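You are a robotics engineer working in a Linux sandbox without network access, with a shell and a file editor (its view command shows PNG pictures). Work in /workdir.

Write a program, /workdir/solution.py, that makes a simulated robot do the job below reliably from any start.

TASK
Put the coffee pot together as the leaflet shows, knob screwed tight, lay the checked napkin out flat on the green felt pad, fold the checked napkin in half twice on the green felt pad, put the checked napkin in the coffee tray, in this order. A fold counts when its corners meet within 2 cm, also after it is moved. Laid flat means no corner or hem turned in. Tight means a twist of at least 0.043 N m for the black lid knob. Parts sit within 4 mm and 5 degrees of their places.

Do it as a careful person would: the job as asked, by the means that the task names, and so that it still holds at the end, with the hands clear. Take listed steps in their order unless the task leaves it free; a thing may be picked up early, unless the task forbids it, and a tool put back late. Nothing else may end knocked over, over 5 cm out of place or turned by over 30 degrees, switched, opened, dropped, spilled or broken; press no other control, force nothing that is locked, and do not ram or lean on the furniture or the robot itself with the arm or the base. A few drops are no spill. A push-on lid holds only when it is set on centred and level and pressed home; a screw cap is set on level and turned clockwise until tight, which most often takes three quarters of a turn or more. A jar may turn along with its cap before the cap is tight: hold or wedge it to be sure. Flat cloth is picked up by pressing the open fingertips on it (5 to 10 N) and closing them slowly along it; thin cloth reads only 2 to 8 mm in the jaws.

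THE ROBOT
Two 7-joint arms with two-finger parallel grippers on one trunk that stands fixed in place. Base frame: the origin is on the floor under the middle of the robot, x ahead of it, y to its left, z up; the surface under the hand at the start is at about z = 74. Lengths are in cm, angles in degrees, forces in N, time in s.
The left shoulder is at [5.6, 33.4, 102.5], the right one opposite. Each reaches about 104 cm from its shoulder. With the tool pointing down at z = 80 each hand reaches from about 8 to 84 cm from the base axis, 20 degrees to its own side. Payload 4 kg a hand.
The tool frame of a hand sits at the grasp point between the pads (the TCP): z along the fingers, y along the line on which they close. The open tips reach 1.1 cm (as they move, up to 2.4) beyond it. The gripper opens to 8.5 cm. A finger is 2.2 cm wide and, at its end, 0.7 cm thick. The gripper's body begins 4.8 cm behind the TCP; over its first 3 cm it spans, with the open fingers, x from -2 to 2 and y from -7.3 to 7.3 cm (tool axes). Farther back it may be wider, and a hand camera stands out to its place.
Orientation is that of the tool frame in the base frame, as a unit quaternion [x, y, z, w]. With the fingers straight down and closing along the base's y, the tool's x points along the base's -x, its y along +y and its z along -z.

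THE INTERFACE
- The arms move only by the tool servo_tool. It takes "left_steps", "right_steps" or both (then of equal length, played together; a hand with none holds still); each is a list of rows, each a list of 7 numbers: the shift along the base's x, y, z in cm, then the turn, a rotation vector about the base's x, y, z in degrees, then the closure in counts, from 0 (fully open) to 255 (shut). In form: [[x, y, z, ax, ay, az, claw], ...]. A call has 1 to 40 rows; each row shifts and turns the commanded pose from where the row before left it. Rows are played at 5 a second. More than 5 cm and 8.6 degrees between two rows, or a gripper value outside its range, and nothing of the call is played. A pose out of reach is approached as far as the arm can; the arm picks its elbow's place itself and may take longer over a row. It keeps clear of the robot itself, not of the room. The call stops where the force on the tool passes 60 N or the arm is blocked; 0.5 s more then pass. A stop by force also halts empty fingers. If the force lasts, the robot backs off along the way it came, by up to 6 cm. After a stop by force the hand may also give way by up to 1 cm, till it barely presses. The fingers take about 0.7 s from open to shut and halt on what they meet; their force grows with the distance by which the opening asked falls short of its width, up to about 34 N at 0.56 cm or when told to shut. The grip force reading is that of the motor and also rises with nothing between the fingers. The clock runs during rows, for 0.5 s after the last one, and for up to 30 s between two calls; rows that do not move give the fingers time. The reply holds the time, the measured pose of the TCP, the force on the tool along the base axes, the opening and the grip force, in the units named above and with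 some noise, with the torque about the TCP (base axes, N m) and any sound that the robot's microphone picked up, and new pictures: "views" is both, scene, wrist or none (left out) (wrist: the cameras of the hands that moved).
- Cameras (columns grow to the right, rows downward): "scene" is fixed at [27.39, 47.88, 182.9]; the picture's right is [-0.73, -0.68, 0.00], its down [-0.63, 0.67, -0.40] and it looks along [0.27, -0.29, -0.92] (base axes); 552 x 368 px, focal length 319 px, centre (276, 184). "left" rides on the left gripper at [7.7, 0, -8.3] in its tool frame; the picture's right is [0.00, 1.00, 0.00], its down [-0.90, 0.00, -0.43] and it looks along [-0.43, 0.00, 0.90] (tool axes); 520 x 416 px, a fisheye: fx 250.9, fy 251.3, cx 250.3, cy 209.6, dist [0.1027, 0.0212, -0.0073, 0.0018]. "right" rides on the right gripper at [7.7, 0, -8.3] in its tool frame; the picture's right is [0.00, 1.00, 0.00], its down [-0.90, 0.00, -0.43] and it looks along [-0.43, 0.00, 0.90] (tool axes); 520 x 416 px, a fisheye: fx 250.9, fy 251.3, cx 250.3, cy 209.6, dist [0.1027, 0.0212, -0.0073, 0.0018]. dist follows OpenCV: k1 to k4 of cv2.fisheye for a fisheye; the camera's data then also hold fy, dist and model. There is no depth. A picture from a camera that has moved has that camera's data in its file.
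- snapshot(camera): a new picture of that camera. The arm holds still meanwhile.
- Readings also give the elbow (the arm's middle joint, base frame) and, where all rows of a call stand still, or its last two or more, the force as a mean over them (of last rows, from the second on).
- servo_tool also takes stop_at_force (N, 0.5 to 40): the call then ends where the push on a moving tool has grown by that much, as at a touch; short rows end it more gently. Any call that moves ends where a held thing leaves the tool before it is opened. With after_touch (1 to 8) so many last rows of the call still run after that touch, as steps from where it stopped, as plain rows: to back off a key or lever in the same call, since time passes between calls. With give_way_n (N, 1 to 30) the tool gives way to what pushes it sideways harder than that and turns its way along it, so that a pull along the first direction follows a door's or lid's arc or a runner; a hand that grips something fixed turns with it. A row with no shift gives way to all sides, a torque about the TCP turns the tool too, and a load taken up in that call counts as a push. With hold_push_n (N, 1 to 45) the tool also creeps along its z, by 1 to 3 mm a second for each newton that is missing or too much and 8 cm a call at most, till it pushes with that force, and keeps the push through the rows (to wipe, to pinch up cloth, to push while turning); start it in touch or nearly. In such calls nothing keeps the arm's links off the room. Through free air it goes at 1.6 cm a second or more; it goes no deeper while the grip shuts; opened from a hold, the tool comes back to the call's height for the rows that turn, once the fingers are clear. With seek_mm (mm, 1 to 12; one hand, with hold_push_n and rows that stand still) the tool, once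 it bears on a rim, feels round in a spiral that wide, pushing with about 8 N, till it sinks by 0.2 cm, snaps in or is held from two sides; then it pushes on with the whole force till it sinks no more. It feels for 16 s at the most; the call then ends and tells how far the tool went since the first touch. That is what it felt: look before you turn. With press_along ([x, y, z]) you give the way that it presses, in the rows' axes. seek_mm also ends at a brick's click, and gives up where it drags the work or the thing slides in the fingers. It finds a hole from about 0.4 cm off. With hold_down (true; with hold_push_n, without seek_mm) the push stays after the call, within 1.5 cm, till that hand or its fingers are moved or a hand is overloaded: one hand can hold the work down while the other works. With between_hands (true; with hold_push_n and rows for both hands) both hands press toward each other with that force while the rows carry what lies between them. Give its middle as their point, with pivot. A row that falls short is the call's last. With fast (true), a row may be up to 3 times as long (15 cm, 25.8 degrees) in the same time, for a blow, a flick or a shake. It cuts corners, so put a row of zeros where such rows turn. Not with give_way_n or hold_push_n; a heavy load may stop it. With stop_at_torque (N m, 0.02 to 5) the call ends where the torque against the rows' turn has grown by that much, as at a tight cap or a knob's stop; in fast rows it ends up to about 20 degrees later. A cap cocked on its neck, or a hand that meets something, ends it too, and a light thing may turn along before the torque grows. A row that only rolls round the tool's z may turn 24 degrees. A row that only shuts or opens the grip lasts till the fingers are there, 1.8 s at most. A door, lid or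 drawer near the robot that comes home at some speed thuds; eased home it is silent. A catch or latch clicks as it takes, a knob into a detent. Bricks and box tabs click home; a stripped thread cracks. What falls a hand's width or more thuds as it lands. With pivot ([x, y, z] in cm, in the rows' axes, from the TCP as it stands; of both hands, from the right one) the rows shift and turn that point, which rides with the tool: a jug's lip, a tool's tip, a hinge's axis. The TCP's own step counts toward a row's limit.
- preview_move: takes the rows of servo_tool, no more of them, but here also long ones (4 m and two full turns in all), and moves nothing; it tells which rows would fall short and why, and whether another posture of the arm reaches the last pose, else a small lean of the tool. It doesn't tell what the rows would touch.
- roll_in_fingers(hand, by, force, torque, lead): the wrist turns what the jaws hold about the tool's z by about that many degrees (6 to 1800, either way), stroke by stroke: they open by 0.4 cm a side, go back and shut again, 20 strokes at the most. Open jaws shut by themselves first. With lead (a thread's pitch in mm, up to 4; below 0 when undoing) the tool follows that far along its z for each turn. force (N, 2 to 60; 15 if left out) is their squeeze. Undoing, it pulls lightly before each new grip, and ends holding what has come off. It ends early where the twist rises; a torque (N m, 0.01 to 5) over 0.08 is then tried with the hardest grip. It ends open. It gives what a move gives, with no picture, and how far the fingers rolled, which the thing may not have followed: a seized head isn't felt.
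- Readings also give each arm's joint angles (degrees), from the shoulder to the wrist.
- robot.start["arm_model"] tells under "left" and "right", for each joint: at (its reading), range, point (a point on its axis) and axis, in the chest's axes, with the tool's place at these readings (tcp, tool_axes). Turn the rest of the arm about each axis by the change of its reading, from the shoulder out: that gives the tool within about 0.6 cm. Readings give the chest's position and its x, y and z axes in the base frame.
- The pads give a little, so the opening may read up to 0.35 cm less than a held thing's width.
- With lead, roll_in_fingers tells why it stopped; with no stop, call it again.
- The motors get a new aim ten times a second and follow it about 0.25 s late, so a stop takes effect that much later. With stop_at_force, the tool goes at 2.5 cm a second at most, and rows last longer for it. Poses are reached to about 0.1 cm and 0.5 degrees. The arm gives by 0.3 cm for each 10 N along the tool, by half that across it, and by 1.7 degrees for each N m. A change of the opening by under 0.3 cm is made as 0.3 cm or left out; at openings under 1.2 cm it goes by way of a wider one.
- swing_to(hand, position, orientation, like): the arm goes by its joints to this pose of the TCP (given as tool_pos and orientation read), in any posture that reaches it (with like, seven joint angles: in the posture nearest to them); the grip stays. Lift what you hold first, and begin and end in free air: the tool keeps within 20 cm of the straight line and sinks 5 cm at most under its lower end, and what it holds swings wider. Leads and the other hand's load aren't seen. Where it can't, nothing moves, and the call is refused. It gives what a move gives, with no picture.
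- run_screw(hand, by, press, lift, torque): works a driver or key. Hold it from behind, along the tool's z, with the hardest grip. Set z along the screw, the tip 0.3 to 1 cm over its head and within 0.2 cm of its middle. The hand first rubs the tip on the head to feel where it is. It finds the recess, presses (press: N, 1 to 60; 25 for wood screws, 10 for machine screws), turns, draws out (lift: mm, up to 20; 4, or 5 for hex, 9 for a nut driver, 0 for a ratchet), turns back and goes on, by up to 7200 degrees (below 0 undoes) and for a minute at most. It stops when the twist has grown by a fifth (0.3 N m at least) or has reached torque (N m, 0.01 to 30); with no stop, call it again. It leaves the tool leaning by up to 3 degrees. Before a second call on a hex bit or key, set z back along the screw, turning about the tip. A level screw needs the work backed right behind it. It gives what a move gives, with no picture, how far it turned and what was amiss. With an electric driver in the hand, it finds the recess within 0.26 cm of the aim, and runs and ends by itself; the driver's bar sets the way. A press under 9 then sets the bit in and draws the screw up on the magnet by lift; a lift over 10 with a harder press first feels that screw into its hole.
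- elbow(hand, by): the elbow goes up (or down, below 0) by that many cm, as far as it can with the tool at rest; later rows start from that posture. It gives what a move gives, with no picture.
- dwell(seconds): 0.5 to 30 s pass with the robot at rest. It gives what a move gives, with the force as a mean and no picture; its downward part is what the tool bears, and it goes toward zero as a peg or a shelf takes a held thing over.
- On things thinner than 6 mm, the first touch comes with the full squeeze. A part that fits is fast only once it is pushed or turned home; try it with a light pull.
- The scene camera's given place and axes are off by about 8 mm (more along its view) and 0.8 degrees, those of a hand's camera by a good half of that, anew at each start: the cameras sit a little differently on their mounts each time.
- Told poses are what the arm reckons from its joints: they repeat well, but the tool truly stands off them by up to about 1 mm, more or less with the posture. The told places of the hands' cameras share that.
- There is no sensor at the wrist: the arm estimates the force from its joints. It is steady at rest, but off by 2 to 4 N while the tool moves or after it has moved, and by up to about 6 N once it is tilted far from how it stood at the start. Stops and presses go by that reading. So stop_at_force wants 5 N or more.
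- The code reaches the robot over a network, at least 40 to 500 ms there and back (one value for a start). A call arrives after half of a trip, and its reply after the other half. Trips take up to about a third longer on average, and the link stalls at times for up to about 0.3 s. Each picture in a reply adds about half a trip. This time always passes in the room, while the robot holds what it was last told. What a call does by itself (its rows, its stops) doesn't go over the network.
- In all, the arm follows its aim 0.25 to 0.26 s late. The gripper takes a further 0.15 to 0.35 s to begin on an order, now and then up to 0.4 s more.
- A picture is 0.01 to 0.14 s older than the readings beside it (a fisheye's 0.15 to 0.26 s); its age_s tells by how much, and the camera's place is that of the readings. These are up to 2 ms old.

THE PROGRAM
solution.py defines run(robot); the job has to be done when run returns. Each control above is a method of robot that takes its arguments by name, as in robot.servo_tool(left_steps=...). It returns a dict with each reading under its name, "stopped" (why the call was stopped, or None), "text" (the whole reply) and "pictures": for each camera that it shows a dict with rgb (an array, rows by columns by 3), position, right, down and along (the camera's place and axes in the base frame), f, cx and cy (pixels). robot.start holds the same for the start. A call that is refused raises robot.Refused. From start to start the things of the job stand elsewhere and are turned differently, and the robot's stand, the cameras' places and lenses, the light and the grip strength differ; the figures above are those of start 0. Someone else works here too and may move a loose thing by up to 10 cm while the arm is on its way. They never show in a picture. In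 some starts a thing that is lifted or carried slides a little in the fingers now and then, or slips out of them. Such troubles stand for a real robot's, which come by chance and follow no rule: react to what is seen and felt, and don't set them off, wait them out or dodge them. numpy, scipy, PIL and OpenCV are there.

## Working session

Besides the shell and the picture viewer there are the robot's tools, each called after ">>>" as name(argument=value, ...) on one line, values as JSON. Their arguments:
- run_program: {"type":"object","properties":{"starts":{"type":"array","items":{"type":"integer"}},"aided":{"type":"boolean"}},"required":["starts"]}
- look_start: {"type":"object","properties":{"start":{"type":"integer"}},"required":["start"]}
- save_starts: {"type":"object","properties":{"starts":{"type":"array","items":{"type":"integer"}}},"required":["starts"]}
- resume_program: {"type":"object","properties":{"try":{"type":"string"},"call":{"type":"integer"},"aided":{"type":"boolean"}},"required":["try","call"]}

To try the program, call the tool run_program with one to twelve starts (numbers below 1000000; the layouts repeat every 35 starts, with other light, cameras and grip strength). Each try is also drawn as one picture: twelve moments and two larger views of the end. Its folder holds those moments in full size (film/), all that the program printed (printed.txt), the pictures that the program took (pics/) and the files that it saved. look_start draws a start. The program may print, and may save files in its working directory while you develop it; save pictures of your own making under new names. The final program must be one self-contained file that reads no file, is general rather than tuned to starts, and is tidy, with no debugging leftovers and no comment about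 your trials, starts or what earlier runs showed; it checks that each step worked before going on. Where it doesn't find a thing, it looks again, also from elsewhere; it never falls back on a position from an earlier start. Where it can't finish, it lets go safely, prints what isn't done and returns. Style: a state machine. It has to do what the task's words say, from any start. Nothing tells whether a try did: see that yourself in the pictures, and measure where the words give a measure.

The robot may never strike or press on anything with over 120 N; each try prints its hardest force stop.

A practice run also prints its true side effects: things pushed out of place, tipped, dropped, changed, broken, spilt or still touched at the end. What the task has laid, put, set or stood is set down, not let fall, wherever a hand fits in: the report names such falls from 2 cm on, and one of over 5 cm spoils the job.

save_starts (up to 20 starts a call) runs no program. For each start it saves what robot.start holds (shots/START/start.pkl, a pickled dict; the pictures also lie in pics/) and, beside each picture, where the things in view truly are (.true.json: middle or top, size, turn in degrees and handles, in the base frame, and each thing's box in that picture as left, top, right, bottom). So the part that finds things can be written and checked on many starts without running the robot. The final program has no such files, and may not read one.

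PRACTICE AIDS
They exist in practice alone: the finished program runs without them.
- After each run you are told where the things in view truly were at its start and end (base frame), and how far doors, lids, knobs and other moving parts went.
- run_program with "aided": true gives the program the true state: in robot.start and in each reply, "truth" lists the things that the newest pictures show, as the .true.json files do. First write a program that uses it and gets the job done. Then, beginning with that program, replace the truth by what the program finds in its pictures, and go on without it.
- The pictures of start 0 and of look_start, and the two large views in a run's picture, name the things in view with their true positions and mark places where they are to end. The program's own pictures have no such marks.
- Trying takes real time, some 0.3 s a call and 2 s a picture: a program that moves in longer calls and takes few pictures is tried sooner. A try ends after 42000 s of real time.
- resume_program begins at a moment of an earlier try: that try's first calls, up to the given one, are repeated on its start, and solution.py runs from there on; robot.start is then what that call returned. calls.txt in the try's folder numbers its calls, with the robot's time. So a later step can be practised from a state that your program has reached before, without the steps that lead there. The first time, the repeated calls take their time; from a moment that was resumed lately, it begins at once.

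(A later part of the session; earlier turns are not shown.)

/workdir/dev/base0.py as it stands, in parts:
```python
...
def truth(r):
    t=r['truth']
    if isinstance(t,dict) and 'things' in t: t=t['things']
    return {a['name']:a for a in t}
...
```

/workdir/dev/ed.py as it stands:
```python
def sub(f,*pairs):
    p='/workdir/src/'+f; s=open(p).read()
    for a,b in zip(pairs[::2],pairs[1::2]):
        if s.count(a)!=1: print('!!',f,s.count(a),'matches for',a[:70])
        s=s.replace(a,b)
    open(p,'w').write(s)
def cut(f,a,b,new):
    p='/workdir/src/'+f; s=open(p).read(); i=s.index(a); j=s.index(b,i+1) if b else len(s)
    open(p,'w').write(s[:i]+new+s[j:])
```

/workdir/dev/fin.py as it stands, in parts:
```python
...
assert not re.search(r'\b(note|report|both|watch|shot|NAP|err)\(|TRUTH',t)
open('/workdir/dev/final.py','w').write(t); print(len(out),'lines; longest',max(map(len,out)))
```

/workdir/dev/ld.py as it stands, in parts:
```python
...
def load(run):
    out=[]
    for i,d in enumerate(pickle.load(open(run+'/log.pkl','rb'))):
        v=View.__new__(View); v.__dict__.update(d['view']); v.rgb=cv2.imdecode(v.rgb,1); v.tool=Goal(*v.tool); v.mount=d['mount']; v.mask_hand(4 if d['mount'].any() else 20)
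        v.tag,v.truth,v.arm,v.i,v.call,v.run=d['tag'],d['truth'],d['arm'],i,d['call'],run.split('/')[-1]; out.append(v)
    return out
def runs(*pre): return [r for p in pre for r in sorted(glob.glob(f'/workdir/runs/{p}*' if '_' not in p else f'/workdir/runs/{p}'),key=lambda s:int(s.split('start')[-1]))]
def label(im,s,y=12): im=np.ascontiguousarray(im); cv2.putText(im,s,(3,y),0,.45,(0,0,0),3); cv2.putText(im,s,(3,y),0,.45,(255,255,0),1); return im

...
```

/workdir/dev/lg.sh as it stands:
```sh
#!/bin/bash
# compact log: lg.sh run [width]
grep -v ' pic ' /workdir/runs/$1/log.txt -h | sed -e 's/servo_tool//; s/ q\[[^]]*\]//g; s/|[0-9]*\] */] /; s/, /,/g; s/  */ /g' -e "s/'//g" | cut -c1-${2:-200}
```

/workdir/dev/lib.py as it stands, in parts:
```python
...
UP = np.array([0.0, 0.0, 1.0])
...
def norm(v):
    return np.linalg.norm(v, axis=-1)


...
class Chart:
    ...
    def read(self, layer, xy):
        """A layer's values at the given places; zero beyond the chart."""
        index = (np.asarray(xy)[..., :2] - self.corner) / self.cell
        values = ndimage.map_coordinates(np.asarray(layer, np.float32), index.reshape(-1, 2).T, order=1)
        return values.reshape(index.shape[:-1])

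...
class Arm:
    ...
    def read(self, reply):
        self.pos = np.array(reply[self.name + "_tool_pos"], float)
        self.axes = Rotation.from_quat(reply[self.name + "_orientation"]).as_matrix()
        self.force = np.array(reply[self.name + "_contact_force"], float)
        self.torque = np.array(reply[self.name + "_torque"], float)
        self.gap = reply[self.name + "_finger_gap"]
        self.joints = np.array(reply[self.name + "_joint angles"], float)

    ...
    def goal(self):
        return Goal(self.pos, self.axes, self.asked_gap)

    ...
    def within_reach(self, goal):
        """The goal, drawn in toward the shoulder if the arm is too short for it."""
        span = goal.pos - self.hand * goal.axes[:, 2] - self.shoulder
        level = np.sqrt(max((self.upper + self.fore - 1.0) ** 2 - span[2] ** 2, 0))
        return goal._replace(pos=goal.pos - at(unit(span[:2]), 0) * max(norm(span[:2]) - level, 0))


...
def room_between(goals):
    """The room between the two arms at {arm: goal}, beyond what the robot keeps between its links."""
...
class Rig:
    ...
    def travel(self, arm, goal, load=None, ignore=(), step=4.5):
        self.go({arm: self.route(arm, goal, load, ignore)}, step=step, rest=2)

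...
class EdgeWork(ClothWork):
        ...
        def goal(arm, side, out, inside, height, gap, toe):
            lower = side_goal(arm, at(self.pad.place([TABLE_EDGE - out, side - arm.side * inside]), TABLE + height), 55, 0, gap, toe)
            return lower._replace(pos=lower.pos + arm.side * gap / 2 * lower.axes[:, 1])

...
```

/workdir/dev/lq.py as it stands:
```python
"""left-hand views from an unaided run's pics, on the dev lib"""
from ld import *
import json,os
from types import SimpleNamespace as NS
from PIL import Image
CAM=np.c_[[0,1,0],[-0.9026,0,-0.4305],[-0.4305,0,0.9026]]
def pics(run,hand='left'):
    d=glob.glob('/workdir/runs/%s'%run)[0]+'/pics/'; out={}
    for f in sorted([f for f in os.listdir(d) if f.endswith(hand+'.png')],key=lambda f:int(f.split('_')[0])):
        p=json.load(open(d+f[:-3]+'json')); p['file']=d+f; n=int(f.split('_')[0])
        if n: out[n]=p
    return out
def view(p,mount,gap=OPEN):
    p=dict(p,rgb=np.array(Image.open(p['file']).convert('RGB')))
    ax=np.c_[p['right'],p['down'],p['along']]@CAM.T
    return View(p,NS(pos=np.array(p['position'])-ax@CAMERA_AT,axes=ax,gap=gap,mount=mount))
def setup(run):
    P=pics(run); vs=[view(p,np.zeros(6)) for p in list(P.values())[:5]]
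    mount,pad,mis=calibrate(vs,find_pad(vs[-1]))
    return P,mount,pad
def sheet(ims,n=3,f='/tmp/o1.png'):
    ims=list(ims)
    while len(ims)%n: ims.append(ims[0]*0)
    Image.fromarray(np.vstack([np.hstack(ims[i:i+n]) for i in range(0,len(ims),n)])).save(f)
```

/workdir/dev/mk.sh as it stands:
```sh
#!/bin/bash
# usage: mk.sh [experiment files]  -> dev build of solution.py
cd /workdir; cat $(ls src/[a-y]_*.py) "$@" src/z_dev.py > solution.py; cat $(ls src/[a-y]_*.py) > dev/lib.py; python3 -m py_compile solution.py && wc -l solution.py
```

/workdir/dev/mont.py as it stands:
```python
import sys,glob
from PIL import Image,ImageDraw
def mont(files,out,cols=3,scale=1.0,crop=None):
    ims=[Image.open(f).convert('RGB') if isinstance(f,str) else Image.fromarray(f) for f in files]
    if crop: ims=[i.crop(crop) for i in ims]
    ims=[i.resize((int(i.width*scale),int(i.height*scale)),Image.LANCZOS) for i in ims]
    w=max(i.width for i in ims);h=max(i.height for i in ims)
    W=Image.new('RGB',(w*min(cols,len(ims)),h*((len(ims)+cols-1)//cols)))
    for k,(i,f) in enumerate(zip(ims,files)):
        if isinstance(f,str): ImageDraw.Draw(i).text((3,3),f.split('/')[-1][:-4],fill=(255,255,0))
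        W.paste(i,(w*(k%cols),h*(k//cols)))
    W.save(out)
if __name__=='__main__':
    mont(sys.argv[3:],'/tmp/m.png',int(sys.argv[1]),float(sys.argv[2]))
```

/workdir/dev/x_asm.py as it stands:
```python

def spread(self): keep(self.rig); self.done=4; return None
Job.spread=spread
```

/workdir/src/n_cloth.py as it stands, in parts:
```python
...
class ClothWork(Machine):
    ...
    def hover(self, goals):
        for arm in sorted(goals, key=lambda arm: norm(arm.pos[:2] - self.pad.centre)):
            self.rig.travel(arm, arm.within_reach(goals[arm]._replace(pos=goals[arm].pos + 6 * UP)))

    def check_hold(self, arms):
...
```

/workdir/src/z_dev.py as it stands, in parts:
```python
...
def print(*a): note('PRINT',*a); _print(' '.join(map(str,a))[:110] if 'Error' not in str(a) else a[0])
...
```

```bash
cd /workdir; dev/lg.sh 120_start66 330 | grep -B9 "smooth: the move fell short"; dev/lg.sh 120_start101 330 | grep -B3 "smooth: the move fell short";  dev/lg.sh 120_start51 250 | grep -B6 -A16 "no clear way"
```

```text
[286] STROKE 2 [-0. -0.] False
[286] STROKE 2 [-2.15 -2.09] False
[286] STROKE 2 [-4.3 -4.18] True
[288] #103 |l [56.63,13.61,82.99] F[0.3,-0.1,0.7] T0.12 g0.0 E24 
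[291] #104 |r [56.37,-6.36,83.04] F[1.3,0.7,-0.6] T0.03 g0.0 E-22 
[292] #105 |l [56.75,13.69,76.95] F[0.4,0.2,3.9] T0.11 g0.0 E23 |r [56.49,-6.23,76.97] F[0.5,1.5,0.6] T0.12 g0.0 E-21 
[295] #106 {hold_push_n: 7} |l [52.54,9.45,76.91] F[1.1,1.2,6.6] T0.17 g0.0 E20 |r [52.24,-10.43,76.92] F[2.8,3.1,7.2] T-0.08 g0.0 E-23 
[296] #107 |l [52.3,9.44,81.57] F[0.9,-0.9,0.1] T0.17 g0.0 E21 |r [52.04,-10.65,81.46] F[0.3,1.1,-2.2] T-0.02 g0.0 E-24 
[299] #108 |l [60.69,8.88,82.7] F[-0.6,0.5,1.7] T0.05 g0.0 E10 
[299] PRINT smooth: the move fell short
[340] #134 {hold_push_n: 7} |l [52.62,8.97,76.89] F[2.7,-0.2,6.0] T0.0 g0.0 E17 |r [52.42,-10.79,76.85] F[0.6,4.0,7.1] T0.15 g0.0 E-23 
[341] #135 |l [52.4,9.0,81.55] F[0.3,-0.6,-0.6] T-0.11 g0.0 E18 |r [52.17,-11.11,81.35] F[-0.5,0.5,-0.4] T-0.09 g0.0 E-24 
[343] #136 |l [61.47,8.98,82.84] F[-0.8,-1.8,-0.3] T-0.08 g0.0 E8 
[343] PRINT smooth: the move fell short
[102] #41 |r [48.96,1.26,106.83] F[-0.8,-0.2,-1.5] T-0.1 g8.53 E-20 
[102] CLOTH area 421.36 open 0.41 [16.31 40.73 8.31 40.01] [8.6 2.47 0.8 6.39] 6.66 [[54.1,20.9,74.6],[53.8,-4.7,74.7],[57.9,-19.2,74.3],[53.9,-6.5,75.3]]
[102] plan 19.42 True
[102] PAIR False Tip(place=array([53.87295689,22.12559991]),inward=-99.74728164221098,likeness=0.15987339615821838,stripes=1) Tip(place=array([43.82295689,-6.37440009]),inward=15.453730515416261,likeness=0.3287408649921417,stripes=1)
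[102] STATE lay_by_two 1
[107] #43 |r [45.35,-5.99,82.7] F[0.5,-0.5,-0.9] T-0.14 g4.64 E-25 
[107] PRINT lay_by_two: no clear way for the left hand
[107] STATE recover 1
[108] #44 |l [47.99,41.17,107.97] F[0.9,0.8,0.3] T0.16 g8.53 E36 
[109] #45 |l [47.02,41.2,111.85] F[0.5,0.8,-1.0] T0.08 g8.53 E35 
[111] #46 |l [46.98,41.14,116.79] F[0.5,1.0,-0.7] T0.07 g8.53 E35 
[112] #47 |r [45.34,-5.99,82.7] F[0.5,-0.6,-0.8] T-0.13 g6.12 E-25 
[113] #48 |r [45.16,-6.09,86.7] F[-1.6,0.7,-1.5] T-0.28 g6.12 E-27 
[115] #49 |r [45.17,-6.12,91.69] F[0.0,0.3,-1.9] T-0.29 g6.12 E-28 
[117] #50 |l [48.0,41.26,108.05] F[1.2,1.8,-0.2] T0.01 g8.53 E36 
[121] #51 |r [47.96,-30.71,108.01] F[-1.5,0.3,-0.2] T-0.34 g8.32 E-34 
[121] STATE begin 2
[121] STATE assess 3
[124] #52 |r [47.87,0.16,106.86] F[-1.0,-1.1,-0.9] T-0.13 g8.32 E-23 
[124] CLOTH area 422.71 open 0.41 [16.41 40.76 7.66 40.13] [8.79 2.48 1.54 6.32] 6.83 [[54.1,20.9,74.6],[53.8,-4.7,74.7],[57.9,-19.2,74.3],[53.9,-6.5,75.3]]
[124] plan 19.69 True
[124] PAIR False Tip(place=array([53.99072802,22.10032357]),inward=-100.9767593760221,likeness=0.15789875388145447,stripes=1) Tip(place=array([43.79072802,-6.39967643]),inward=15.120771200203608,likeness=0.32844629883766174,stripes=1)
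[124] STATE lay_by_two 2
```

```bash
cd /workdir; cat > /tmp/e1.py <<'EOF'
import sys; sys.path.insert(0,'/workdir/dev')
from ed import *
sub('n_cloth.py','''        for arm in sorted(goals, key=lambda arm: norm(arm.pos[:2] - self.pad.centre)):
            self.rig.travel(arm, arm.within_reach(goals[arm]._replace(pos=goals[arm].pos + 6 * UP)))
''','''        """Takes the hands over {arm: goal}, first the one that the other is less in the way of."""
        over = {arm: arm.within_reach(goal._replace(pos=goal.pos + 6 * UP)) for arm, goal in goals.items()}
        now = {arm: arm.goal for arm in self.rig.arms}
        for arm in sorted(over, key=lambda arm: -room_between(now | {arm: over[arm]})):
            self.rig.travel(arm, over[arm])
''')
EOF
python3 /tmp/e1.py; dev/mk.sh dev/x_asm.py
```

```text
2297 solution.py
```

>>> run_program(starts=[55,56,57,58,59,60,61,62,63,64,65,171], aided=true)

```text
start 55: the program ran to its end; ended at 442 s after 177 calls; force stops 0; side effects: none; picture: runs/121_start55/film.png
truly, at the start (base frame, cm): blue enamel pot middle [63.5, 30.4, 80.0], turned 3.0 degrees; filter chamber middle [57.9, 43.6, 78.0], turned -90.0 degrees; coffee tamper middle [59.8, 60.3, 76.7], turned -141.0 degrees; water sieve middle [45.0, 54.4, 74.9], turned 87.0 degrees; enamel lid middle [44.7, 37.3, 75.5], turned -110.0 degrees; black lid knob middle [74.1, 46.8, 75.1], turned -126.0 degrees; checked napkin middle [46.4, -27.7, 75.9], its own corners [[38.3, -18.0, 74.1], [36.8, -27.0, 74.9], [46.1, -29.3, 78.3], [48.5, -21.7, 74.1]], 21% lying open; green felt pad top [58.0, 5.3, 74.4], turned -90.0 degrees; coffee tray top [77.4, -32.1, 74.5], turned -113.0 degrees; coffee tray middle [77.4, -32.1, 75.5], turned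 -113.0 degrees
truly, at the end (base frame, cm): blue enamel pot middle [63.5, 30.4, 80.0], turned 3.0 degrees; filter chamber middle [63.7, 30.4, 88.6], turned -111.0 degrees; enamel lid middle [63.5, 30.5, 93.5], turned 54.0 degrees; black lid knob middle [63.5, 30.5, 95.7], turned 113.0 degrees; checked napkin middle [46.4, -27.7, 75.9], its own corners [[38.3, -18.0, 74.1], [36.8, -27.0, 74.9], [46.1, -29.3, 78.3], [48.5, -21.7, 74.1]], 21% lying open; green felt pad top [58.0, 5.3, 74.4], turned -90.0 degrees; coffee tray top [77.4, -32.1, 74.5], turned -113.0 degrees; leaflet middle [92.6, 24.6, 87.3], turned -88.0 degrees; coffee tray middle [77.4, -32.1, 75.5], turned -113.0 degrees

start 56: the program ran to its end; ended at 492 s after 254 calls; force stops 0; side effects: none; picture: runs/121_start56/film.png
truly, at the start (base frame, cm): blue enamel pot middle [72.0, 21.1, 80.0], turned -14.0 degrees; filter chamber middle [74.5, 37.8, 78.0], turned -20.0 degrees; coffee tamper middle [66.6, 49.9, 76.7], turned -36.0 degrees; water sieve middle [51.5, 41.6, 74.9], turned 10.0 degrees; enamel lid middle [54.4, 22.6, 75.5], turned -79.0 degrees; black lid knob middle [60.5, 38.2, 75.1], turned 154.0 degrees; checked napkin middle [54.0, -38.5, 75.9], its own corners [[49.1, -30.0, 74.1], [43.8, -36.8, 74.9], [63.4, -42.0, 74.1], [56.5, -33.1, 74.1]], 22% lying open; green felt pad top [63.0, -4.7, 74.4], turned -90.0 degrees; coffee tray top [91.1, -30.5, 74.5], turned -115.0 degrees
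truly, at the end (base frame, cm): blue enamel pot middle [71.0, 20.8, 80.0], turned -14.0 degrees; filter chamber middle [71.2, 20.8, 88.6], turned -37.0 degrees; water sieve middle [71.2, 20.7, 91.9], turned -12.0 degrees; enamel lid middle [44.7, 24.6, 75.5], turned 164.0 degrees; black lid knob middle [60.5, 38.2, 75.1], turned 154.0 degrees; checked napkin middle [54.0, -38.5, 75.9], its own corners [[49.1, -30.0, 74.1], [43.8, -36.8, 74.9], [63.4, -42.0, 74.1], [56.5, -33.1, 74.1]], 22% lying open; green felt pad top [63.0, -4.7, 74.4], turned -90.0 degrees; coffee tray top [91.1, -30.5, 74.5], turned -115.0 degrees
offer: stopped in row 12 (left hand): the held thing left the tool; the commanded pose is now the measured one
set_aside: stopped in row 4 (left hand): the held thing left the tool; the commanded pose is now the measured 
offer: stopped in row 17 (left hand): the held thing left the tool; the commanded pose is now the measured one
pick: the lid is not where it was
pick: the lid is not where it was
pick: the lid is not where it was
pick: the lid is not where it was
pick: the lid is not where it was
Not done: putting the coffee pot together; laying the napkin out flat; folding the napkin twice; putting the n

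start 57: the program ran to its end; ended at 393 s after 176 calls; force stops 0; side effects: none; picture: runs/121_start57/film.png
truly, at the start (base frame, cm): blue enamel pot middle [67.7, 22.2, 80.0], turned 6.0 degrees; filter chamber middle [75.3, 41.7, 78.0], turned -163.0 degrees; coffee tamper middle [61.6, 34.1, 76.7], turned -94.0 degrees; water sieve middle [55.2, 53.0, 74.9], turned -53.0 degrees; enamel lid middle [49.5, 28.7, 75.5], turned 47.0 degrees; black lid knob middle [55.1, 41.5, 75.1], turned 49.0 degrees; checked napkin middle [54.4, -30.7, 76.1], its own corners [[51.5, -20.6, 74.5], [45.9, -26.9, 74.1], [51.7, -31.6, 78.4], [58.1, -24.9, 74.1]], 20% lying open; green felt pad top [63.0, -4.7, 74.4], turned -90.0 degrees; coffee tray top [92.4, -37.0, 74.5], turned -112.0 degrees
truly, at the end (base frame, cm): blue enamel pot middle [67.7, 22.2, 80.0], turned 6.0 degrees; filter chamber middle [68.0, 22.2, 88.6], turned -178.0 degrees; enamel lid middle [68.1, 22.1, 93.5], turned -164.0 degrees; black lid knob middle [68.1, 22.1, 95.7], turned -48.0 degrees; checked napkin middle [54.4, -30.7, 76.1], its own corners [[51.5, -20.6, 74.5], [45.9, -26.9, 74.1], [51.7, -31.6, 78.4], [58.1, -24.9, 74.1]], 20% lying open; green felt pad top [63.0, -4.7, 74.4], turned -90.0 degrees; coffee tray top [92.4, -37.0, 74.5], turned -112.0 degrees; leaflet middle [94.5, 13.6, 87.3], turned -91.0 degrees

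start 58: the program ran to its end; ended at 362 s after 176 calls; force stops 0; side effects: none; picture: runs/121_start58/film.png
truly, at the start (base frame, cm): blue enamel pot middle [58.2, 25.9, 80.0], turned 4.0 degrees; filter chamber middle [72.2, 47.8, 78.0], turned 77.0 degrees; coffee tamper middle [43.5, 50.9, 76.7], turned 76.0 degrees; water sieve middle [55.7, 39.8, 74.9], turned -103.0 degrees; enamel lid middle [41.4, 23.2, 75.5], turned 5.0 degrees; black lid knob middle [56.7, 55.5, 75.1], turned -76.0 degrees; checked napkin middle [50.3, -24.9, 75.5], its own corners [[40.2, -16.0, 74.5], [39.4, -24.0, 74.7], [60.1, -28.7, 74.1], [49.9, -18.6, 75.8]], 28% lying open; green felt pad top [58.0, 0.3, 74.4], turned -90.0 degrees; coffee tray top [76.1, -32.8, 74.5], turned -77.0 degrees; coffee tray middle [76.1, -32.8, 75.5], turned -77.0 degrees
truly, at the end (base frame, cm): blue enamel pot middle [58.2, 25.9, 80.0], turned 4.0 degrees; filter chamber middle [58.6, 25.9, 88.6], turned 55.0 degrees; water sieve middle [58.7, 25.9, 91.9], turned 65.0 degrees; enamel lid middle [58.6, 25.8, 93.5], turned -52.0 degrees; black lid knob middle [58.6, 25.8, 95.7], turned 180.0 degrees; checked napkin middle [50.3, -24.9, 75.5], its own corners [[40.2, -16.0, 74.5], [39.4, -24.0, 74.7], [60.1, -28.7, 74.1], [49.9, -18.6, 75.8]], 28% lying open; green felt pad top [58.0, 0.3, 74.4], turned -90.0 degrees; coffee tray top [76.1, -32.8, 74.5], turned -77.0 degrees; coffee tray middle [76.1, -32.8, 75.5], turned -77.0 degrees

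start 59: the program ran to its end; ended at 373 s after 176 calls; force stops 0; side effects: none; picture: runs/121_start59/film.png
truly, at the start (base frame, cm): blue enamel pot middle [62.1, 33.4, 80.0], turned 10.0 degrees; filter chamber middle [69.3, 49.7, 78.0], turned -176.0 degrees; coffee tamper middle [56.5, 48.3, 76.7], turned 154.0 degrees; water sieve middle [43.9, 51.1, 74.9], turned -157.0 degrees; enamel lid middle [42.5, 33.3, 75.5], turned 42.0 degrees; black lid knob middle [58.0, 58.1, 75.1], turned -15.0 degrees; checked napkin middle [49.2, -32.1, 75.9], its own corners [[43.1, -22.0, 74.1], [40.6, -32.5, 74.7], [50.9, -34.4, 79.7], [51.1, -24.4, 74.1]], 21% lying open; green felt pad top [58.0, 5.3, 74.4], turned -90.0 degrees; coffee tray top [86.5, -25.0, 74.5], turned -103.0 degrees
truly, at the end (base frame, cm): blue enamel pot middle [62.1, 33.4, 80.0], turned 10.0 degrees; filter chamber middle [62.5, 33.5, 88.6], turned 166.0 degrees; enamel lid middle [62.6, 33.5, 93.5], turned -134.0 degrees; black lid knob middle [62.6, 33.5, 95.7], turned -67.0 degrees; checked napkin middle [49.2, -32.1, 75.9], its own corners [[43.1, -22.0, 74.1], [40.6, -32.5, 74.7], [50.9, -34.4, 79.7], [51.1, -24.4, 74.1]], 21% lying open; green felt pad top [58.0, 5.3, 74.4], turned -90.0 degrees; coffee tray top [86.5, -25.0, 74.5], turned -103.0 degrees

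start 60: the program ran to its end; ended at 397 s after 186 calls; force stops 0; side effects: none; picture: runs/121_start60/film.png
truly, at the start (base frame, cm): blue enamel pot middle [69.0, 20.5, 80.0], turned 13.0 degrees; filter chamber middle [74.9, 39.3, 78.0], turned -84.0 degrees; coffee tamper middle [57.7, 46.1, 76.7], turned -62.0 degrees; water sieve middle [40.0, 39.1, 74.9], turned -39.0 degrees; enamel lid middle [47.0, 20.4, 75.5], turned -97.0 degrees; black lid knob middle [64.7, 34.1, 75.1], turned 32.0 degrees; checked napkin middle [47.0, -37.0, 76.2], its own corners [[41.6, -26.9, 74.4], [37.8, -34.2, 75.0], [51.7, -40.9, 74.6], [48.5, -31.2, 75.5]], 19% lying open; green felt pad top [58.0, -4.7, 74.4], turned -90.0 degrees; coffee tray top [77.4, -42.5, 74.5], turned -77.0 degrees
truly, at the end (base frame, cm): blue enamel pot middle [69.1, 20.6, 80.0], turned 11.0 degrees; filter chamber middle [69.5, 20.7, 88.6], turned -107.0 degrees; enamel lid middle [69.7, 20.5, 93.5], turned 103.0 degrees; black lid knob middle [69.7, 20.5, 95.7], turned -117.0 degrees; checked napkin middle [47.0, -37.0, 76.2], its own corners [[41.6, -26.9, 74.4], [37.8, -34.2, 75.0], [51.7, -40.9, 74.6], [48.5, -31.2, 75.5]], 19% lying open; green felt pad top [58.0, -4.7, 74.4], turned -90.0 degrees; coffee tray top [77.4, -42.5, 74.5], turned -77.0 degrees; leaflet middle [94.5, 24.7, 87.3], turned -87.0 degrees; coffee tray middle [77.4, -42.5, 75.5], turned -77.0 degrees
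pick: the tamper is not where it was

start 61: the program ran to its end; ended at 382 s after 176 calls; force stops 0; side effects: none; picture: runs/121_start61/film.png
truly, at the start (base frame, cm): blue enamel pot middle [63.3, 30.3, 80.0], turned 13.0 degrees; filter chamber middle [82.3, 46.2, 78.0], turned -128.0 degrees; coffee tamper middle [48.7, 60.4, 76.7], turned 7.0 degrees; water sieve middle [43.1, 44.0, 74.9], turned 96.0 degrees; enamel lid middle [42.5, 28.9, 75.5], turned 75.0 degrees; black lid knob middle [42.6, 52.4, 75.1], turned -60.0 degrees; checked napkin middle [51.5, -29.8, 76.1], its own corners [[45.1, -18.3, 75.1], [43.1, -25.6, 74.3], [54.9, -32.0, 76.5], [58.9, -26.6, 75.0]], 21% lying open; green felt pad top [58.0, 5.3, 74.4], turned -90.0 degrees; coffee tray top [77.4, -31.0, 74.5], turned -62.0 degrees; coffee tray middle [77.4, -31.0, 75.5], turned -62.0 degrees
truly, at the end (base frame, cm): blue enamel pot middle [63.3, 30.4, 80.0], turned 13.0 degrees; filter chamber middle [63.7, 30.5, 88.6], turned 170.0 degrees; enamel lid middle [63.8, 30.4, 93.5], turned -69.0 degrees; black lid knob middle [63.8, 30.4, 95.7], turned -170.0 degrees; checked napkin middle [51.5, -29.8, 76.1], its own corners [[45.1, -18.3, 75.1], [43.1, -25.6, 74.3], [54.9, -32.0, 76.5], [58.9, -26.6, 75.0]], 21% lying open; green felt pad top [58.0, 5.3, 74.4], turned -90.0 degrees; coffee tray top [77.4, -31.0, 74.5], turned -62.0 degrees; coffee tray middle [77.4, -31.0, 75.5], turned -62.0 degrees

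start 62: the program ran to its end; ended at 406 s after 175 calls; force stops 0; side effects: none; picture: runs/121_start62/film.png
truly, at the start (base frame, cm): blue enamel pot middle [64.7, 30.8, 80.0], turned -4.0 degrees; filter chamber middle [65.4, 48.3, 78.0], turned -65.0 degrees; coffee tamper middle [50.0, 50.4, 76.7], turned -75.0 degrees; water sieve middle [51.2, 61.6, 74.9], turned 177.0 degrees; enamel lid middle [43.7, 31.6, 75.5], turned 73.0 degrees; black lid knob middle [65.4, 62.6, 75.1], turned -52.0 degrees; checked napkin middle [48.1, -21.3, 76.1], its own corners [[41.1, -11.9, 74.7], [39.5, -19.8, 74.3], [46.8, -24.2, 80.0], [49.5, -15.0, 75.2]], 21% lying open; green felt pad top [58.0, 5.3, 74.4], turned -90.0 degrees; coffee tray top [77.0, -28.6, 74.5], turned -94.0 degrees
truly, at the end (base frame, cm): blue enamel pot middle [64.7, 30.8, 80.0], turned -4.0 degrees; filter chamber middle [65.1, 30.7, 88.6], turned -84.0 degrees; enamel lid middle [65.2, 30.7, 93.5], turned -76.0 degrees; black lid knob middle [65.2, 30.7, 95.7], turned -158.0 degrees; checked napkin middle [48.1, -21.3, 76.1], its own corners [[41.1, -11.9, 74.7], [39.5, -19.8, 74.3], [46.8, -24.2, 80.0], [49.5, -15.0, 75.2]], 21% lying open; green felt pad top [58.0, 5.3, 74.4], turned -90.0 degrees; coffee tray top [77.0, -28.6, 74.5], turned -94.0 degrees; leaflet middle [90.4, 17.0, 87.3], turned -87.0 degrees; coffee tray middle [77.0, -28.6, 75.5], turned -94.0 degrees

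start 63: the program ran to its end; ended at 445 s after 194 calls; force stops 0; side effects: none; picture: runs/121_start63/film.png
truly, at the start (base frame, cm): blue enamel pot middle [71.5, 27.1, 80.0], turned -5.0 degrees; filter chamber middle [77.5, 43.4, 78.0], turned -168.0 degrees; coffee tamper middle [54.5, 33.4, 76.7], turned -30.0 degrees; water sieve middle [55.6, 56.6, 74.9], turned -49.0 degrees; enamel lid middle [42.7, 24.6, 75.5], turned -10.0 degrees; black lid knob middle [61.9, 44.5, 75.1], turned 106.0 degrees; checked napkin middle [48.6, -32.8, 75.8], its own corners [[42.7, -23.2, 74.1], [39.0, -32.7, 74.9], [54.4, -35.9, 74.1], [51.5, -26.6, 74.1]], 22% lying open; green felt pad top [58.0, 0.3, 74.4], turned -90.0 degrees; coffee tray top [86.1, -32.5, 74.5], turned -73.0 degrees
truly, at the end (base frame, cm): blue enamel pot middle [71.5, 27.1, 80.0], turned -5.0 degrees; filter chamber middle [71.8, 27.1, 88.6], turned 106.0 degrees; enamel lid middle [71.9, 27.1, 93.5], turned -168.0 degrees; black lid knob middle [71.9, 27.1, 95.7], turned 34.0 degrees; checked napkin middle [48.6, -32.8, 75.8], its own corners [[42.7, -23.2, 74.1], [39.0, -32.7, 74.9], [54.4, -35.9, 74.1], [51.5, -26.6, 74.1]], 22% lying open; green felt pad top [58.0, 0.3, 74.4], turned -90.0 degrees; coffee tray top [86.1, -32.5, 74.5], turned -73.0 degrees; leaflet middle [93.7, 12.8, 87.3], turned -91.0 degrees
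pick: the filter chamber is not where it was

start 64: the program ran to its end; ended at 434 s after 191 calls; force stops 0; side effects: none; picture: runs/121_start64/film.png
truly, at the start (base frame, cm): blue enamel pot middle [67.9, 31.8, 80.0], turned -177.0 degrees; filter chamber middle [59.9, 46.0, 78.0], turned 91.0 degrees; coffee tamper middle [60.8, 59.2, 76.7], turned -95.0 degrees; water sieve middle [46.4, 56.0, 74.9], turned -46.0 degrees; enamel lid middle [44.2, 30.4, 75.5], turned 169.0 degrees; black lid knob middle [45.8, 45.2, 75.1], turned 45.0 degrees; checked napkin middle [50.1, -29.6, 75.8], its own corners [[44.8, -20.7, 74.1], [39.8, -28.2, 75.0], [62.5, -38.6, 74.1], [53.7, -24.4, 74.4]], 23% lying open; green felt pad top [58.0, 5.3, 74.4], turned -90.0 degrees; coffee tray top [82.6, -25.7, 74.5], turned -71.0 degrees
truly, at the end (base frame, cm): blue enamel pot middle [67.9, 31.8, 80.0], turned -177.0 degrees; filter chamber middle [67.6, 31.7, 88.6], turned 95.0 degrees; enamel lid middle [67.7, 31.7, 93.5], turned -77.0 degrees; black lid knob middle [67.7, 31.7, 95.7], turned -50.0 degrees; checked napkin middle [50.1, -29.6, 75.8], its own corners [[44.8, -20.7, 74.1], [39.8, -28.2, 75.0], [62.5, -38.6, 74.1], [53.7, -24.4, 74.4]], 23% lying open; green felt pad top [58.0, 5.3, 74.4], turned -90.0 degrees; coffee tray top [82.6, -25.7, 74.5], turned -71.0 degrees
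pick: the jaws read 0.0 cm on the lid

start 65: the program ran to its end; ended at 425 s after 192 calls; force stops 0; side effects: none; picture: runs/121_start65/film.png
truly, at the start (base frame, cm): blue enamel pot middle [73.4, 31.3, 80.0], turned 5.0 degrees; filter chamber middle [51.4, 41.3, 78.0], turned 154.0 degrees; coffee tamper middle [63.2, 49.6, 76.7], turned -164.0 degrees; water sieve middle [66.8, 61.1, 74.9], turned 86.0 degrees; enamel lid middle [51.7, 28.5, 75.5], turned -95.0 degrees; black lid knob middle [73.9, 50.1, 75.1], turned 139.0 degrees; checked napkin middle [54.6, -28.5, 75.8], its own corners [[45.3, -21.2, 74.1], [44.8, -30.8, 74.1], [61.5, -26.8, 75.2], [51.9, -23.1, 74.9]], 21% lying open; green felt pad top [63.0, 5.3, 74.4], turned -90.0 degrees; coffee tray top [86.5, -30.5, 74.5], turned -113.0 degrees
truly, at the end (base frame, cm): blue enamel pot middle [71.8, 30.8, 80.0], turned 5.0 degrees; filter chamber middle [72.2, 30.8, 88.6], turned 138.0 degrees; enamel lid middle [72.2, 30.8, 93.5], turned -48.0 degrees; black lid knob middle [72.2, 30.8, 95.7], turned 47.0 degrees; checked napkin middle [54.6, -28.5, 75.8], its own corners [[45.3, -21.2, 74.1], [44.8, -30.8, 74.1], [61.5, -26.8, 75.2], [51.9, -23.1, 74.9]], 21% lying open; green felt pad top [63.0, 5.3, 74.4], turned -90.0 degrees; coffee tray top [86.5, -30.5, 74.5], turned -113.0 degrees; leaflet middle [95.9, 38.9, 87.3], turned -88.0 degrees

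start 171: the program ran to its end; ended at 397 s after 177 calls; force stops 0; side effects: none; picture: runs/121_start171/film.png
truly, at the start (base frame, cm): blue enamel pot middle [71.3, 29.7, 80.0], turned 93.0 degrees; filter chamber middle [69.8, 55.7, 78.0], turned 25.0 degrees; coffee tamper middle [57.7, 35.9, 76.7], turned -99.0 degrees; water sieve middle [41.1, 47.0, 74.9], turned -179.0 degrees; enamel lid middle [41.4, 31.6, 75.5], turned 160.0 degrees; black lid knob middle [70.8, 44.2, 75.1], turned -136.0 degrees; checked napkin middle [49.6, -21.4, 75.7], its own corners [[44.7, -12.0, 74.5], [40.7, -20.9, 74.4], [48.8, -22.6, 77.9], [51.1, -14.1, 74.1]], 21% lying open; green felt pad top [58.0, 5.3, 74.4], turned -90.0 degrees; coffee tray top [76.1, -30.9, 74.5], turned -86.0 degrees
truly, at the end (base frame, cm): blue enamel pot middle [71.3, 29.7, 80.0], turned 93.0 degrees; filter chamber middle [71.4, 29.9, 88.6], turned -5.0 degrees; enamel lid middle [71.5, 29.9, 93.5], turned -28.0 degrees; black lid knob middle [71.5, 29.9, 95.7], turned 34.0 degrees; checked napkin middle [49.6, -21.4, 75.7], its own corners [[44.7, -12.0, 74.5], [40.7, -20.9, 74.4], [48.8, -22.6, 77.9], [51.1, -14.1, 74.1]], 21% lying open; green felt pad top [58.0, 5.3, 74.4], turned -90.0 degrees; coffee tray top [76.1, -30.9, 74.5], turned -86.0 degrees; leaflet middle [92.8, 32.7, 87.3], turned -82.0 degrees; coffee tray middle [76.1, -30.9, 75.5], turned -86.0 degrees
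```

```bash
cd /workdir; grep -v "^\[[0-9|]*\]    #[0-9]* servo" runs/121_start56/log.txt | sed 's/|[0-9]*\]/]/' | awk '/gripped lid/,0' | cut -c1-170 | head -90; grep -h "PRINT\|gripped" runs/121_start56/log.txt | cut -c1-120; dev/lg.sh 121_start64 150 | grep -B12 -A3 "jaws read"
```

```text
[231] gripped lid 0.56 nominal [0.09 0.01 0.05 0.  ] -0.06
[233] STATE offer 1
[236] PRINT offer: stopped in row 12 (left hand): the held thing left the tool; the commanded pose is now the measured one
[236] STATE recover 1
[241] STATE survey 1
[246]    #118 pic 38 left look<survey<run<run
[248]    #120 pic 39 left look<survey<run<run
[251]    #122 pic 40 left look<survey<run<run
[251] survey pot [71.07 20.75 91.  ] 0.53
[251] survey lid [58.96 23.93 74.  ] 0.76
[251] survey knob [60.28 38.11 74.  ] 0.55
[251] STATE appraise 2
[251] STATE pick 2
[251] STATE fetch_out 1
[268] righting (140.0, array([11.49066665, -9.64181415])) 0.44
[268]    #127 pic 41 left trial
[268] TRIAL up [0.44, 8.53] [[ 49.1 -30.   74.1] [ 43.8 -36.8  74.9] [ 63.4 -42.   74.1] [ 56.5 -33.1  74.1]]
[268] STATE set_aside 1
[270] PRINT set_aside: stopped in row 4 (left hand): the held thing left the tool; the commanded pose is now the measured one
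[270] STATE recover 2
[274] STATE survey 2
[280]    #133 pic 42 left look<survey<run<run
[282]    #135 pic 43 left look<survey<run<run
[285]    #137 pic 44 left look<survey<run<run
[289]    #139 pic 45 left look<survey<run<run
[289] survey pot [71.05 20.69 91.  ] 0.43
[294]    #141 pic 46 left look<look_down_on<survey<run
[294] closer pot [71.11 20.68 91.  ] 0.82
[294] survey lid [53.17 24.44 74.  ] 0.78
[294] survey knob [60.28 38.16 74.  ] 0.56
[294] STATE appraise 3
[294] STATE pick 3
[301]    #143 pic 47 left take<pick<run<run
[301] sight lid [53.33 24.39 74.  ] 0.74
[304]    #146 pic 48 left take<pick<run<run
[304] gripped lid 0.56 nominal [ 0.07  0.06 -0.05  0.  ] -0.03
[306] STATE offer 2
[310] PRINT offer: stopped in row 17 (left hand): the held thing left the tool; the commanded pose is now the measured one
[310] STATE recover 3
[319] STATE survey 3
[321]    #154 pic 49 left look<survey<run<run
[324]    #156 pic 50 left look<survey<run<run
[327]    #158 pic 51 left look<survey<run<run
[331]    #160 pic 52 left look<survey<run<run
[331] survey pot [71.1  20.72 91.  ] 0.54
[331] survey lid [44.02 23.95 74.  ] 0.21
[336]    #162 pic 53 left look<look_down_on<survey<run
[336] closer lid [44.82 24.5  74.  ] 0.76
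[336] survey knob [60.3  38.18 74.  ] 0.53
[336] STATE appraise 4
[336] STATE pick 4
[340]    #164 pic 54 left take<pick<run<run
[340] sight lid [45.05 24.55 74.  ] 0.36
[342]    #166 pic 55 left take<pick<run<run
[342] sight lid [43.77 23.93 74.  ] 0.10
[342] PRINT pick: the lid is not where it was
[342] STATE recover 4
[347] STATE survey 4
[350]    #171 pic 56 left look<survey<run<run
[352]    #173 pic 57 left look<survey<run<run
[356]    #175 pic 58 left look<survey<run<run
[360]    #177 pic 59 left look<survey<run<run
[360] survey pot [71.03 20.79 91.  ] 0.57
[360] survey lid [44.4  24.42 74.  ] 0.34
[360] survey knob [60.29 38.18 74.  ] 0.53
[360] STATE appraise 5
[360] STATE pick 5
[365]    #179 pic 60 left take<pick<run<run
[365] sight lid [44.94 24.54 74.  ] 0.27
[368]    #181 pic 61 left take<pick<run<run
[368] sight lid [43.38 25.49 74.  ] 0.17
[368] PRINT pick: the lid is not where it was
[368] STATE recover 5
[373] STATE survey 5
[376]    #186 pic 62 left look<survey<run<run
[379]    #188 pic 63 left look<survey<run<run
[382]    #190 pic 64 left look<survey<run<run
[386]    #192 pic 65 left look<survey<run<run
[386] survey pot [71.06 20.72 91.  ] 0.49
[386] survey lid [44.26 24.51 74.  ] 0.18
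[390]    #194 pic 66 left look<look_down_on<survey<run
[390] closer lid [44.67 24.61 74.  ] 0.43
[390] survey knob [60.29 38.13 74.  ] 0.55
[390] STATE appraise 6
[390] STATE pick 6
[394]    #196 pic 67 left take<pick<run<run
[394] sight lid [44.95 24.51 74.  ] 0.35
[397]    #198 pic 68 left take<pick<run<run
[397] sight lid [43.26 25.53 74.  ] 0.18
[397] PRINT pick: the lid is not where it was
[99|95] gripped pot 0.52 nominal [ 0.22 -0.24  0.2   3.  ] -0.48
[124|121] gripped filter chamber 0.52 nominal [-0.08  0.09  0.    0.  ] 0.09
[152|156] gripped tamper 1.56 nominal [-0.2   0.02  0.05  0.  ] 0.00
[195|199] gripped water sieve 1.16 nominal [-0.08  0.09  0.05  0.  ] -0.09
[231|246] gripped lid 0.56 nominal [0.09 0.01 0.05 0.  ] -0.06
[236|252] PRINT offer: stopped in row 12 (left hand): the held thing left the tool; the commanded pose is now the measur
[270|284] PRINT set_aside: stopped in row 4 (left hand): the held thing left the tool; the commanded pose is now the mea
[304|316] gripped lid 0.56 nominal [ 0.07  0.06 -0.05  0.  ] -0.03
[310|322] PRINT offer: stopped in row 17 (left hand): the held thing left the tool; the commanded pose is now the measur
[342|353] PRINT pick: the lid is not where it was
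[368|379] PRINT pick: the lid is not where it was
[397|406] PRINT pick: the lid is not where it was
[428|433] PRINT pick: the lid is not where it was
[456|461] PRINT pick: the lid is not where it was
[492|491] PRINT Not done: putting the coffee pot together; laying the napkin out flat; folding the napkin twice; putting
[196] #90 |l [67.71,35.77,97.35] F[1.2,1.9,-0.4] T0.02 g2.51 E37 
[196] STATE inspect 1
[198] #91 |l [62.07,31.86,106.02] F[1.4,1.1,-0.3] T-0.02 g8.51 E36 
[198] inspect water sieve [ 0.03 -0.07 17. ] 0.85 ERR [-0.02 -0.02 0.05 0. ]
[198] STATE appraise 1
[198] STATE pick 1
[202] #93 |l [36.43,30.96,81.58] F[1.4,1.4,0.3] T0.0 g8.51 E35 
[202] sight lid [44.18 30.43 74. ] 0.83
[205] #95 |l [44.22,30.4,80.29] F[1.4,0.0,1.1] T0.09 g2.47 E35 
[205] sight lid [44.24 30.4 74. ] 0.73
[207] #97 {stop_at_force: 10} |l [44.23,30.42,78.9] F[1.1,1.5,-0.4] T-0.04 g2.43 E36 
[208] #98 |l [44.22,30.41,78.92] F[1.1,1.3,0.6] T0.03 g0.0 E35 
[208] PRINT pick: the jaws read 0.0 cm on the lid
[208] STATE recover 1
[210] #99 |l [44.22,30.41,78.92] F[1.1,1.3,0.6] T0.04 g1.48 E35 
[211] #100 |l [44.24,30.47,82.95] F[2.1,-0.4,-0.1] T0.02 g1.48 E36 
```

```bash
cd /workdir/dev; cat ld.py | head -20; python3 - <<'EOF'
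from lq import *
L=load('121_start56')
print(type(L[0]), L[0].keys())
sheet([L[k]['v'].rgb if 'v' in L[k] else L[k]['view'].rgb for k in (49,53,54,55,60,61)])
for k in (53,55): print(L[k]['truth']['enamel lid'])
EOF
```

```text
import pickle,glob,sys
sys.path.insert(0,'/workdir/dev')
import builtins; builtins.note=lambda *a:None
from lib import *
import lib
from mont import mont
np.set_printoptions(precision=2,suppress=True,linewidth=200)
def load(run):
    out=[]
    for i,d in enumerate(pickle.load(open(run+'/log.pkl','rb'))):
        v=View.__new__(View); v.__dict__.update(d['view']); v.rgb=cv2.imdecode(v.rgb,1); v.tool=Goal(*v.tool); v.mount=d['mount']; v.mask_hand(4 if d['mount'].any() else 20)
        v.tag,v.truth,v.arm,v.i,v.call,v.run=d['tag'],d['truth'],d['arm'],i,d['call'],run.split('/')[-1]; out.append(v)
    return out
def runs(*pre): return [r for p in pre for r in sorted(glob.glob(f'/workdir/runs/{p}*' if '_' not in p else f'/workdir/runs/{p}'),key=lambda s:int(s.split('start')[-1]))]
def label(im,s,y=12): im=np.ascontiguousarray(im); cv2.putText(im,s,(3,y),0,.45,(0,0,0),3); cv2.putText(im,s,(3,y),0,.45,(255,255,0),1); return im

def loadcal(run):
    V=load(run); M=pickle.load(open('/workdir/dev/mounts.pkl','rb'))
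    for v in V:
        if not v.mount.any(): v.remount(M[run.split('start')[-1],v.arm][0]); v.mask_hand(4)Traceback (most recent call last):
  File "<stdin>", line 2, in <module>
  File "/workdir/dev/ld.py", line 10, in load
    for i,d in enumerate(pickle.load(open(run+'/log.pkl','rb'))):
                                     ~~~~^^^^^^^^^^^^^^^^^^^^^
FileNotFoundError: [Errno 2] No such file or directory: '121_start56/log.pkl'
```

```bash
cd /workdir/dev; python3 - <<'EOF'
from lq import *
L=load(runs('121_start56')[0])
sheet([label(L[k].rgb,str(k)) for k in (49,53,54,55,60,61)])
for k in range(49,len(L)): 
    t=L[k].truth['enamel lid']; print(k,t['centre'],t['tilt'],t['yaw'],end=' | ')
EOF
```

```text
49 [44.9, 24.4, 75.5] 159 161.0 | 50 [44.9, 24.4, 75.5] 159 161.0 | 51 [44.9, 24.4, 75.5] 159 161.0 | 52 [44.9, 24.4, 75.5] 159 161.0 | 53 [44.9, 24.4, 75.5] 159 161.0 | 54 [44.9, 24.4, 75.5] 159 161.0 | 55 [44.8, 24.3, 75.5] 158 160.0 | 56 [44.8, 24.6, 75.5] 159 164.0 | 57 [44.8, 24.6, 75.5] 159 164.0 | 58 [44.8, 24.6, 75.5] 159 164.0 | 59 [44.8, 24.6, 75.5] 159 164.0 | 60 [44.8, 24.6, 75.5] 159 164.0 | 61 [44.8, 24.6, 75.5] 159 164.0 | 62 [44.8, 24.6, 75.5] 159 164.0 | 63 [44.8, 24.6, 75.5] 159 164.0 | 64 [44.8, 24.6, 75.5] 159 164.0 | 65 [44.8, 24.6, 75.5] 159 164.0 | 66 [44.8, 24.6, 75.5] 159 164.0 | 67 [44.8, 24.6, 75.5] 159 164.0 | 68 [44.7, 24.6, 75.5] 158 164.0 | 69 [44.7, 24.6, 75.5] 158 164.0 | 70 [44.7, 24.6, 75.5] 158 164.0 | 71 [44.7, 24.6, 75.5] 158 164.0 | 72 [44.7, 24.6, 75.5] 158 164.0 | 73 [44.7, 24.6, 75.5] 158 164.0 | 74 [44.7, 24.6, 75.5] 158 164.0 | 75 [44.7, 24.6, 75.5] 158 164.0 | 76 [44.7, 24.6, 75.5] 158 164.0 | 77 [44.7, 24.6, 75.5] 158 164.0 | 78 [44.7, 24.6, 75.5] 158 164.0 | 79 [44.7, 24.6, 75.5] 158 164.0 | 80 [44.7, 24.6, 75.5] 158 164.0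 | 81 [44.7, 24.6, 75.5] 158 164.0 | 82 [44.7, 24.6, 75.5] 158 164.0 | 83 [44.7, 24.6, 75.5] 158 164.0 | 84 [44.7, 24.6, 75.5] 158 164.0 | 85 [44.7, 24.6, 75.5] 158 164.0 | 86 [44.7, 24.6, 75.5] 158 164.0 | 87 [44.7, 24.6, 75.5] 158 164.0 | 
```

View /tmp/o1.png

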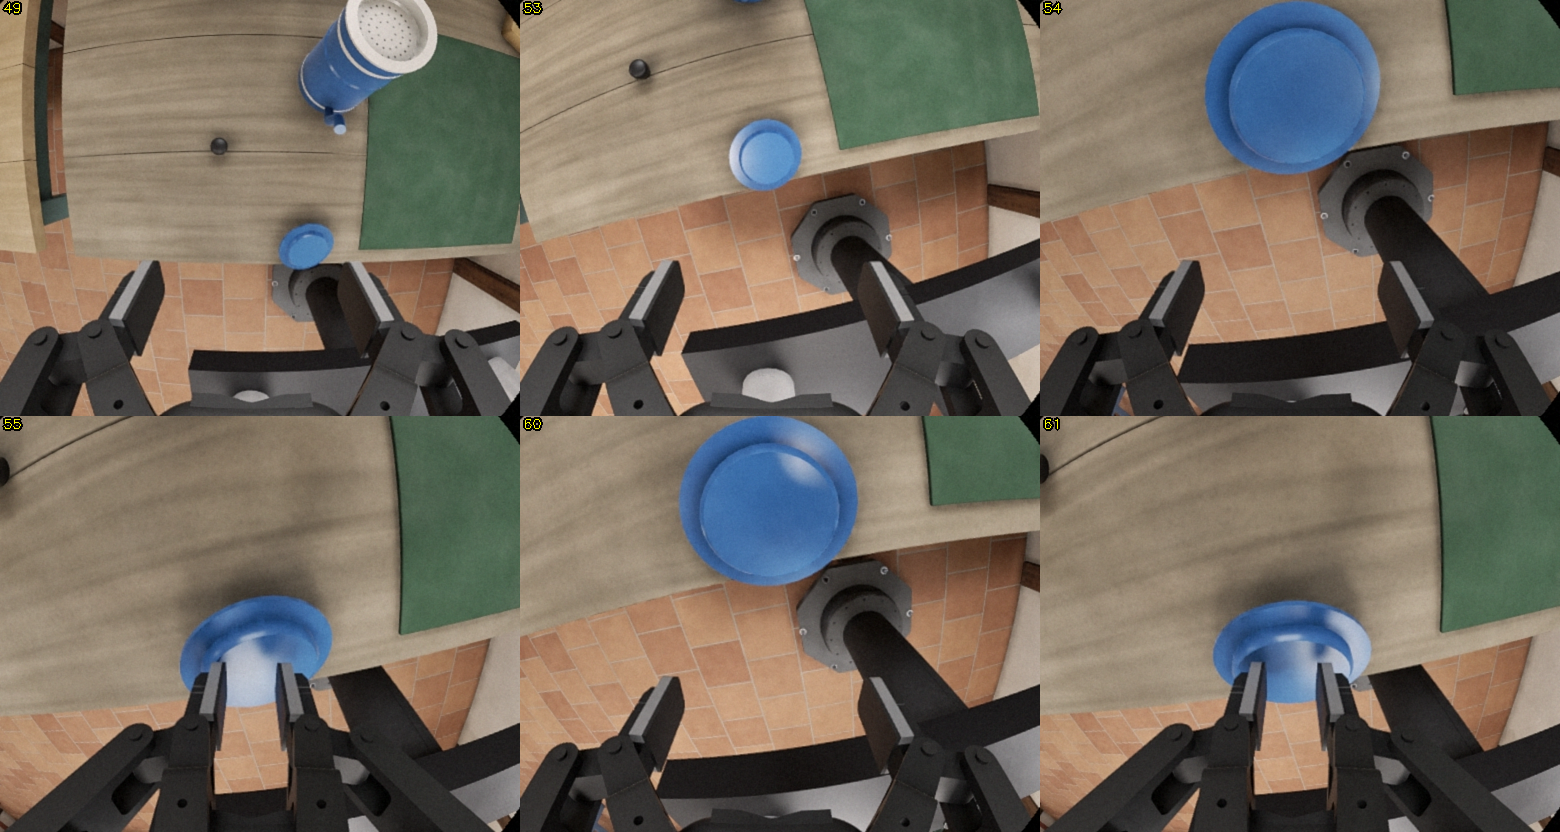

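```bash
cd /workdir; python3 - <<'EOF'
import glob,re,collections
grips=collections.Counter(); slips=collections.Counter(); n=0; per=collections.Counter(); fails=[]
for f in sorted(glob.glob('runs/*/log.txt')):
    t=open(f).read()
    if 'gripped' not in t or int(f[5:8])<25: continue
    n+=1; last=None; k=0; seq=[]
    lines=t.split('\n')
    for i,l in enumerate(lines):
        m=re.search(r'\] gripped ([a-z ]+?) \d',l)
        if m: last=m.group(1); grips[last]+=1
        if 'PRINT' in l and ('left the tool' in l or 'slipped' in l) and re.search('offer|pick|set_aside|seat|fetch|thread',l):
            slips[last]+=1; k+=1
            z=re.search(r'\|l \[([-\d.]+), ([-\d.]+), ([\d.]+)\]',lines[i-1]); r=re.search(r'row (\d+)',l)
            seq.append('%s:%s r%s z%s'%(last[-5:] if last else None,l.split('PRINT ')[1].split(':')[0],r and r.group(1),z and z.group(3)[:4]))
    per[k]+=1
    if k: print(f[5:-8],seq,'FAIL' if 'Not done: putting the coffee' in t else '')
    elif 'Not done: putting the coffee' in t: fails.append(f[5:-8])
print(n,grips,slips,per,fails)
EOF
```

```text
096_start77 ['lid:pick r3 z81.5'] 
096_start78 ['amber:offer r7 z96.7'] FAIL
096_start9 ['amper:offer r1 z83.1', 'sieve:offer r8 z95.1'] 
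099_start113 ['lid:offer r4 z90.3', 'knob:pick r3 z79.8'] 
103_start176 ['sieve:offer r10 z95.7'] 
103_start180 ['amper:offer r5 z95.2'] 
103_start181 ['amber:offer r9 z96.7'] 
103_start183 ['sieve:offer r8 z92.2'] 
104_start159 ['amber:offer r5 z95.6'] 
104_start180 ['lid:offer r5 z91.1'] 
106_start193 ['sieve:offer r7 z94.4'] 
106_start218 ['lid:offer r8 z97.2'] 
119_start22 ['None:fetch_out r15 z92.0', 'amper:offer r5 z95.1', 'amper:offer r6 z96.7'] 
121_start56 ['lid:offer r12 z99.6', 'lid:set_aside r4 z93.0', 'lid:offer r17 z99.8'] FAIL
109 Counter({'filter chamber': 130, 'water sieve': 128, 'tamper': 125, 'knob': 103, 'lid': 102, 'pot': 6}) Counter({'lid': 7, 'tamper': 4, 'water sieve': 4, 'filter chamber': 3, 'knob': 1, None: 1}) Counter({0: 95, 1: 10, 2: 2, 3: 2}) ['096_start14', '096_start5', '096_start70', '096_start74', '097_start108', '097_start109', '097_start112', '097_start5', '100_start123', '101_start142', '103_start179']
```

```bash
cd /workdir; ls dev/x_*.py | tr '\n' ' '; grep -l -i "drop" dev/x_*.py; for f in $(grep -l -i "drop" dev/x_*.py | tail -2); do echo "== $f"; head -c 1800 $f; done; grep -h -i "DROP\|LANDED" runs/09[4-9]*/log.txt runs/10[0-7]*/log.txt | cut -c1-150 | head -70
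```

```text
dev/x_22.py dev/x_asm.py dev/x_cloth.py dev/x_full.py dev/x_sm.py dev/x_sv.py dev/x_tk.py dev/x_tk2.py dev/x_tp.py 
```

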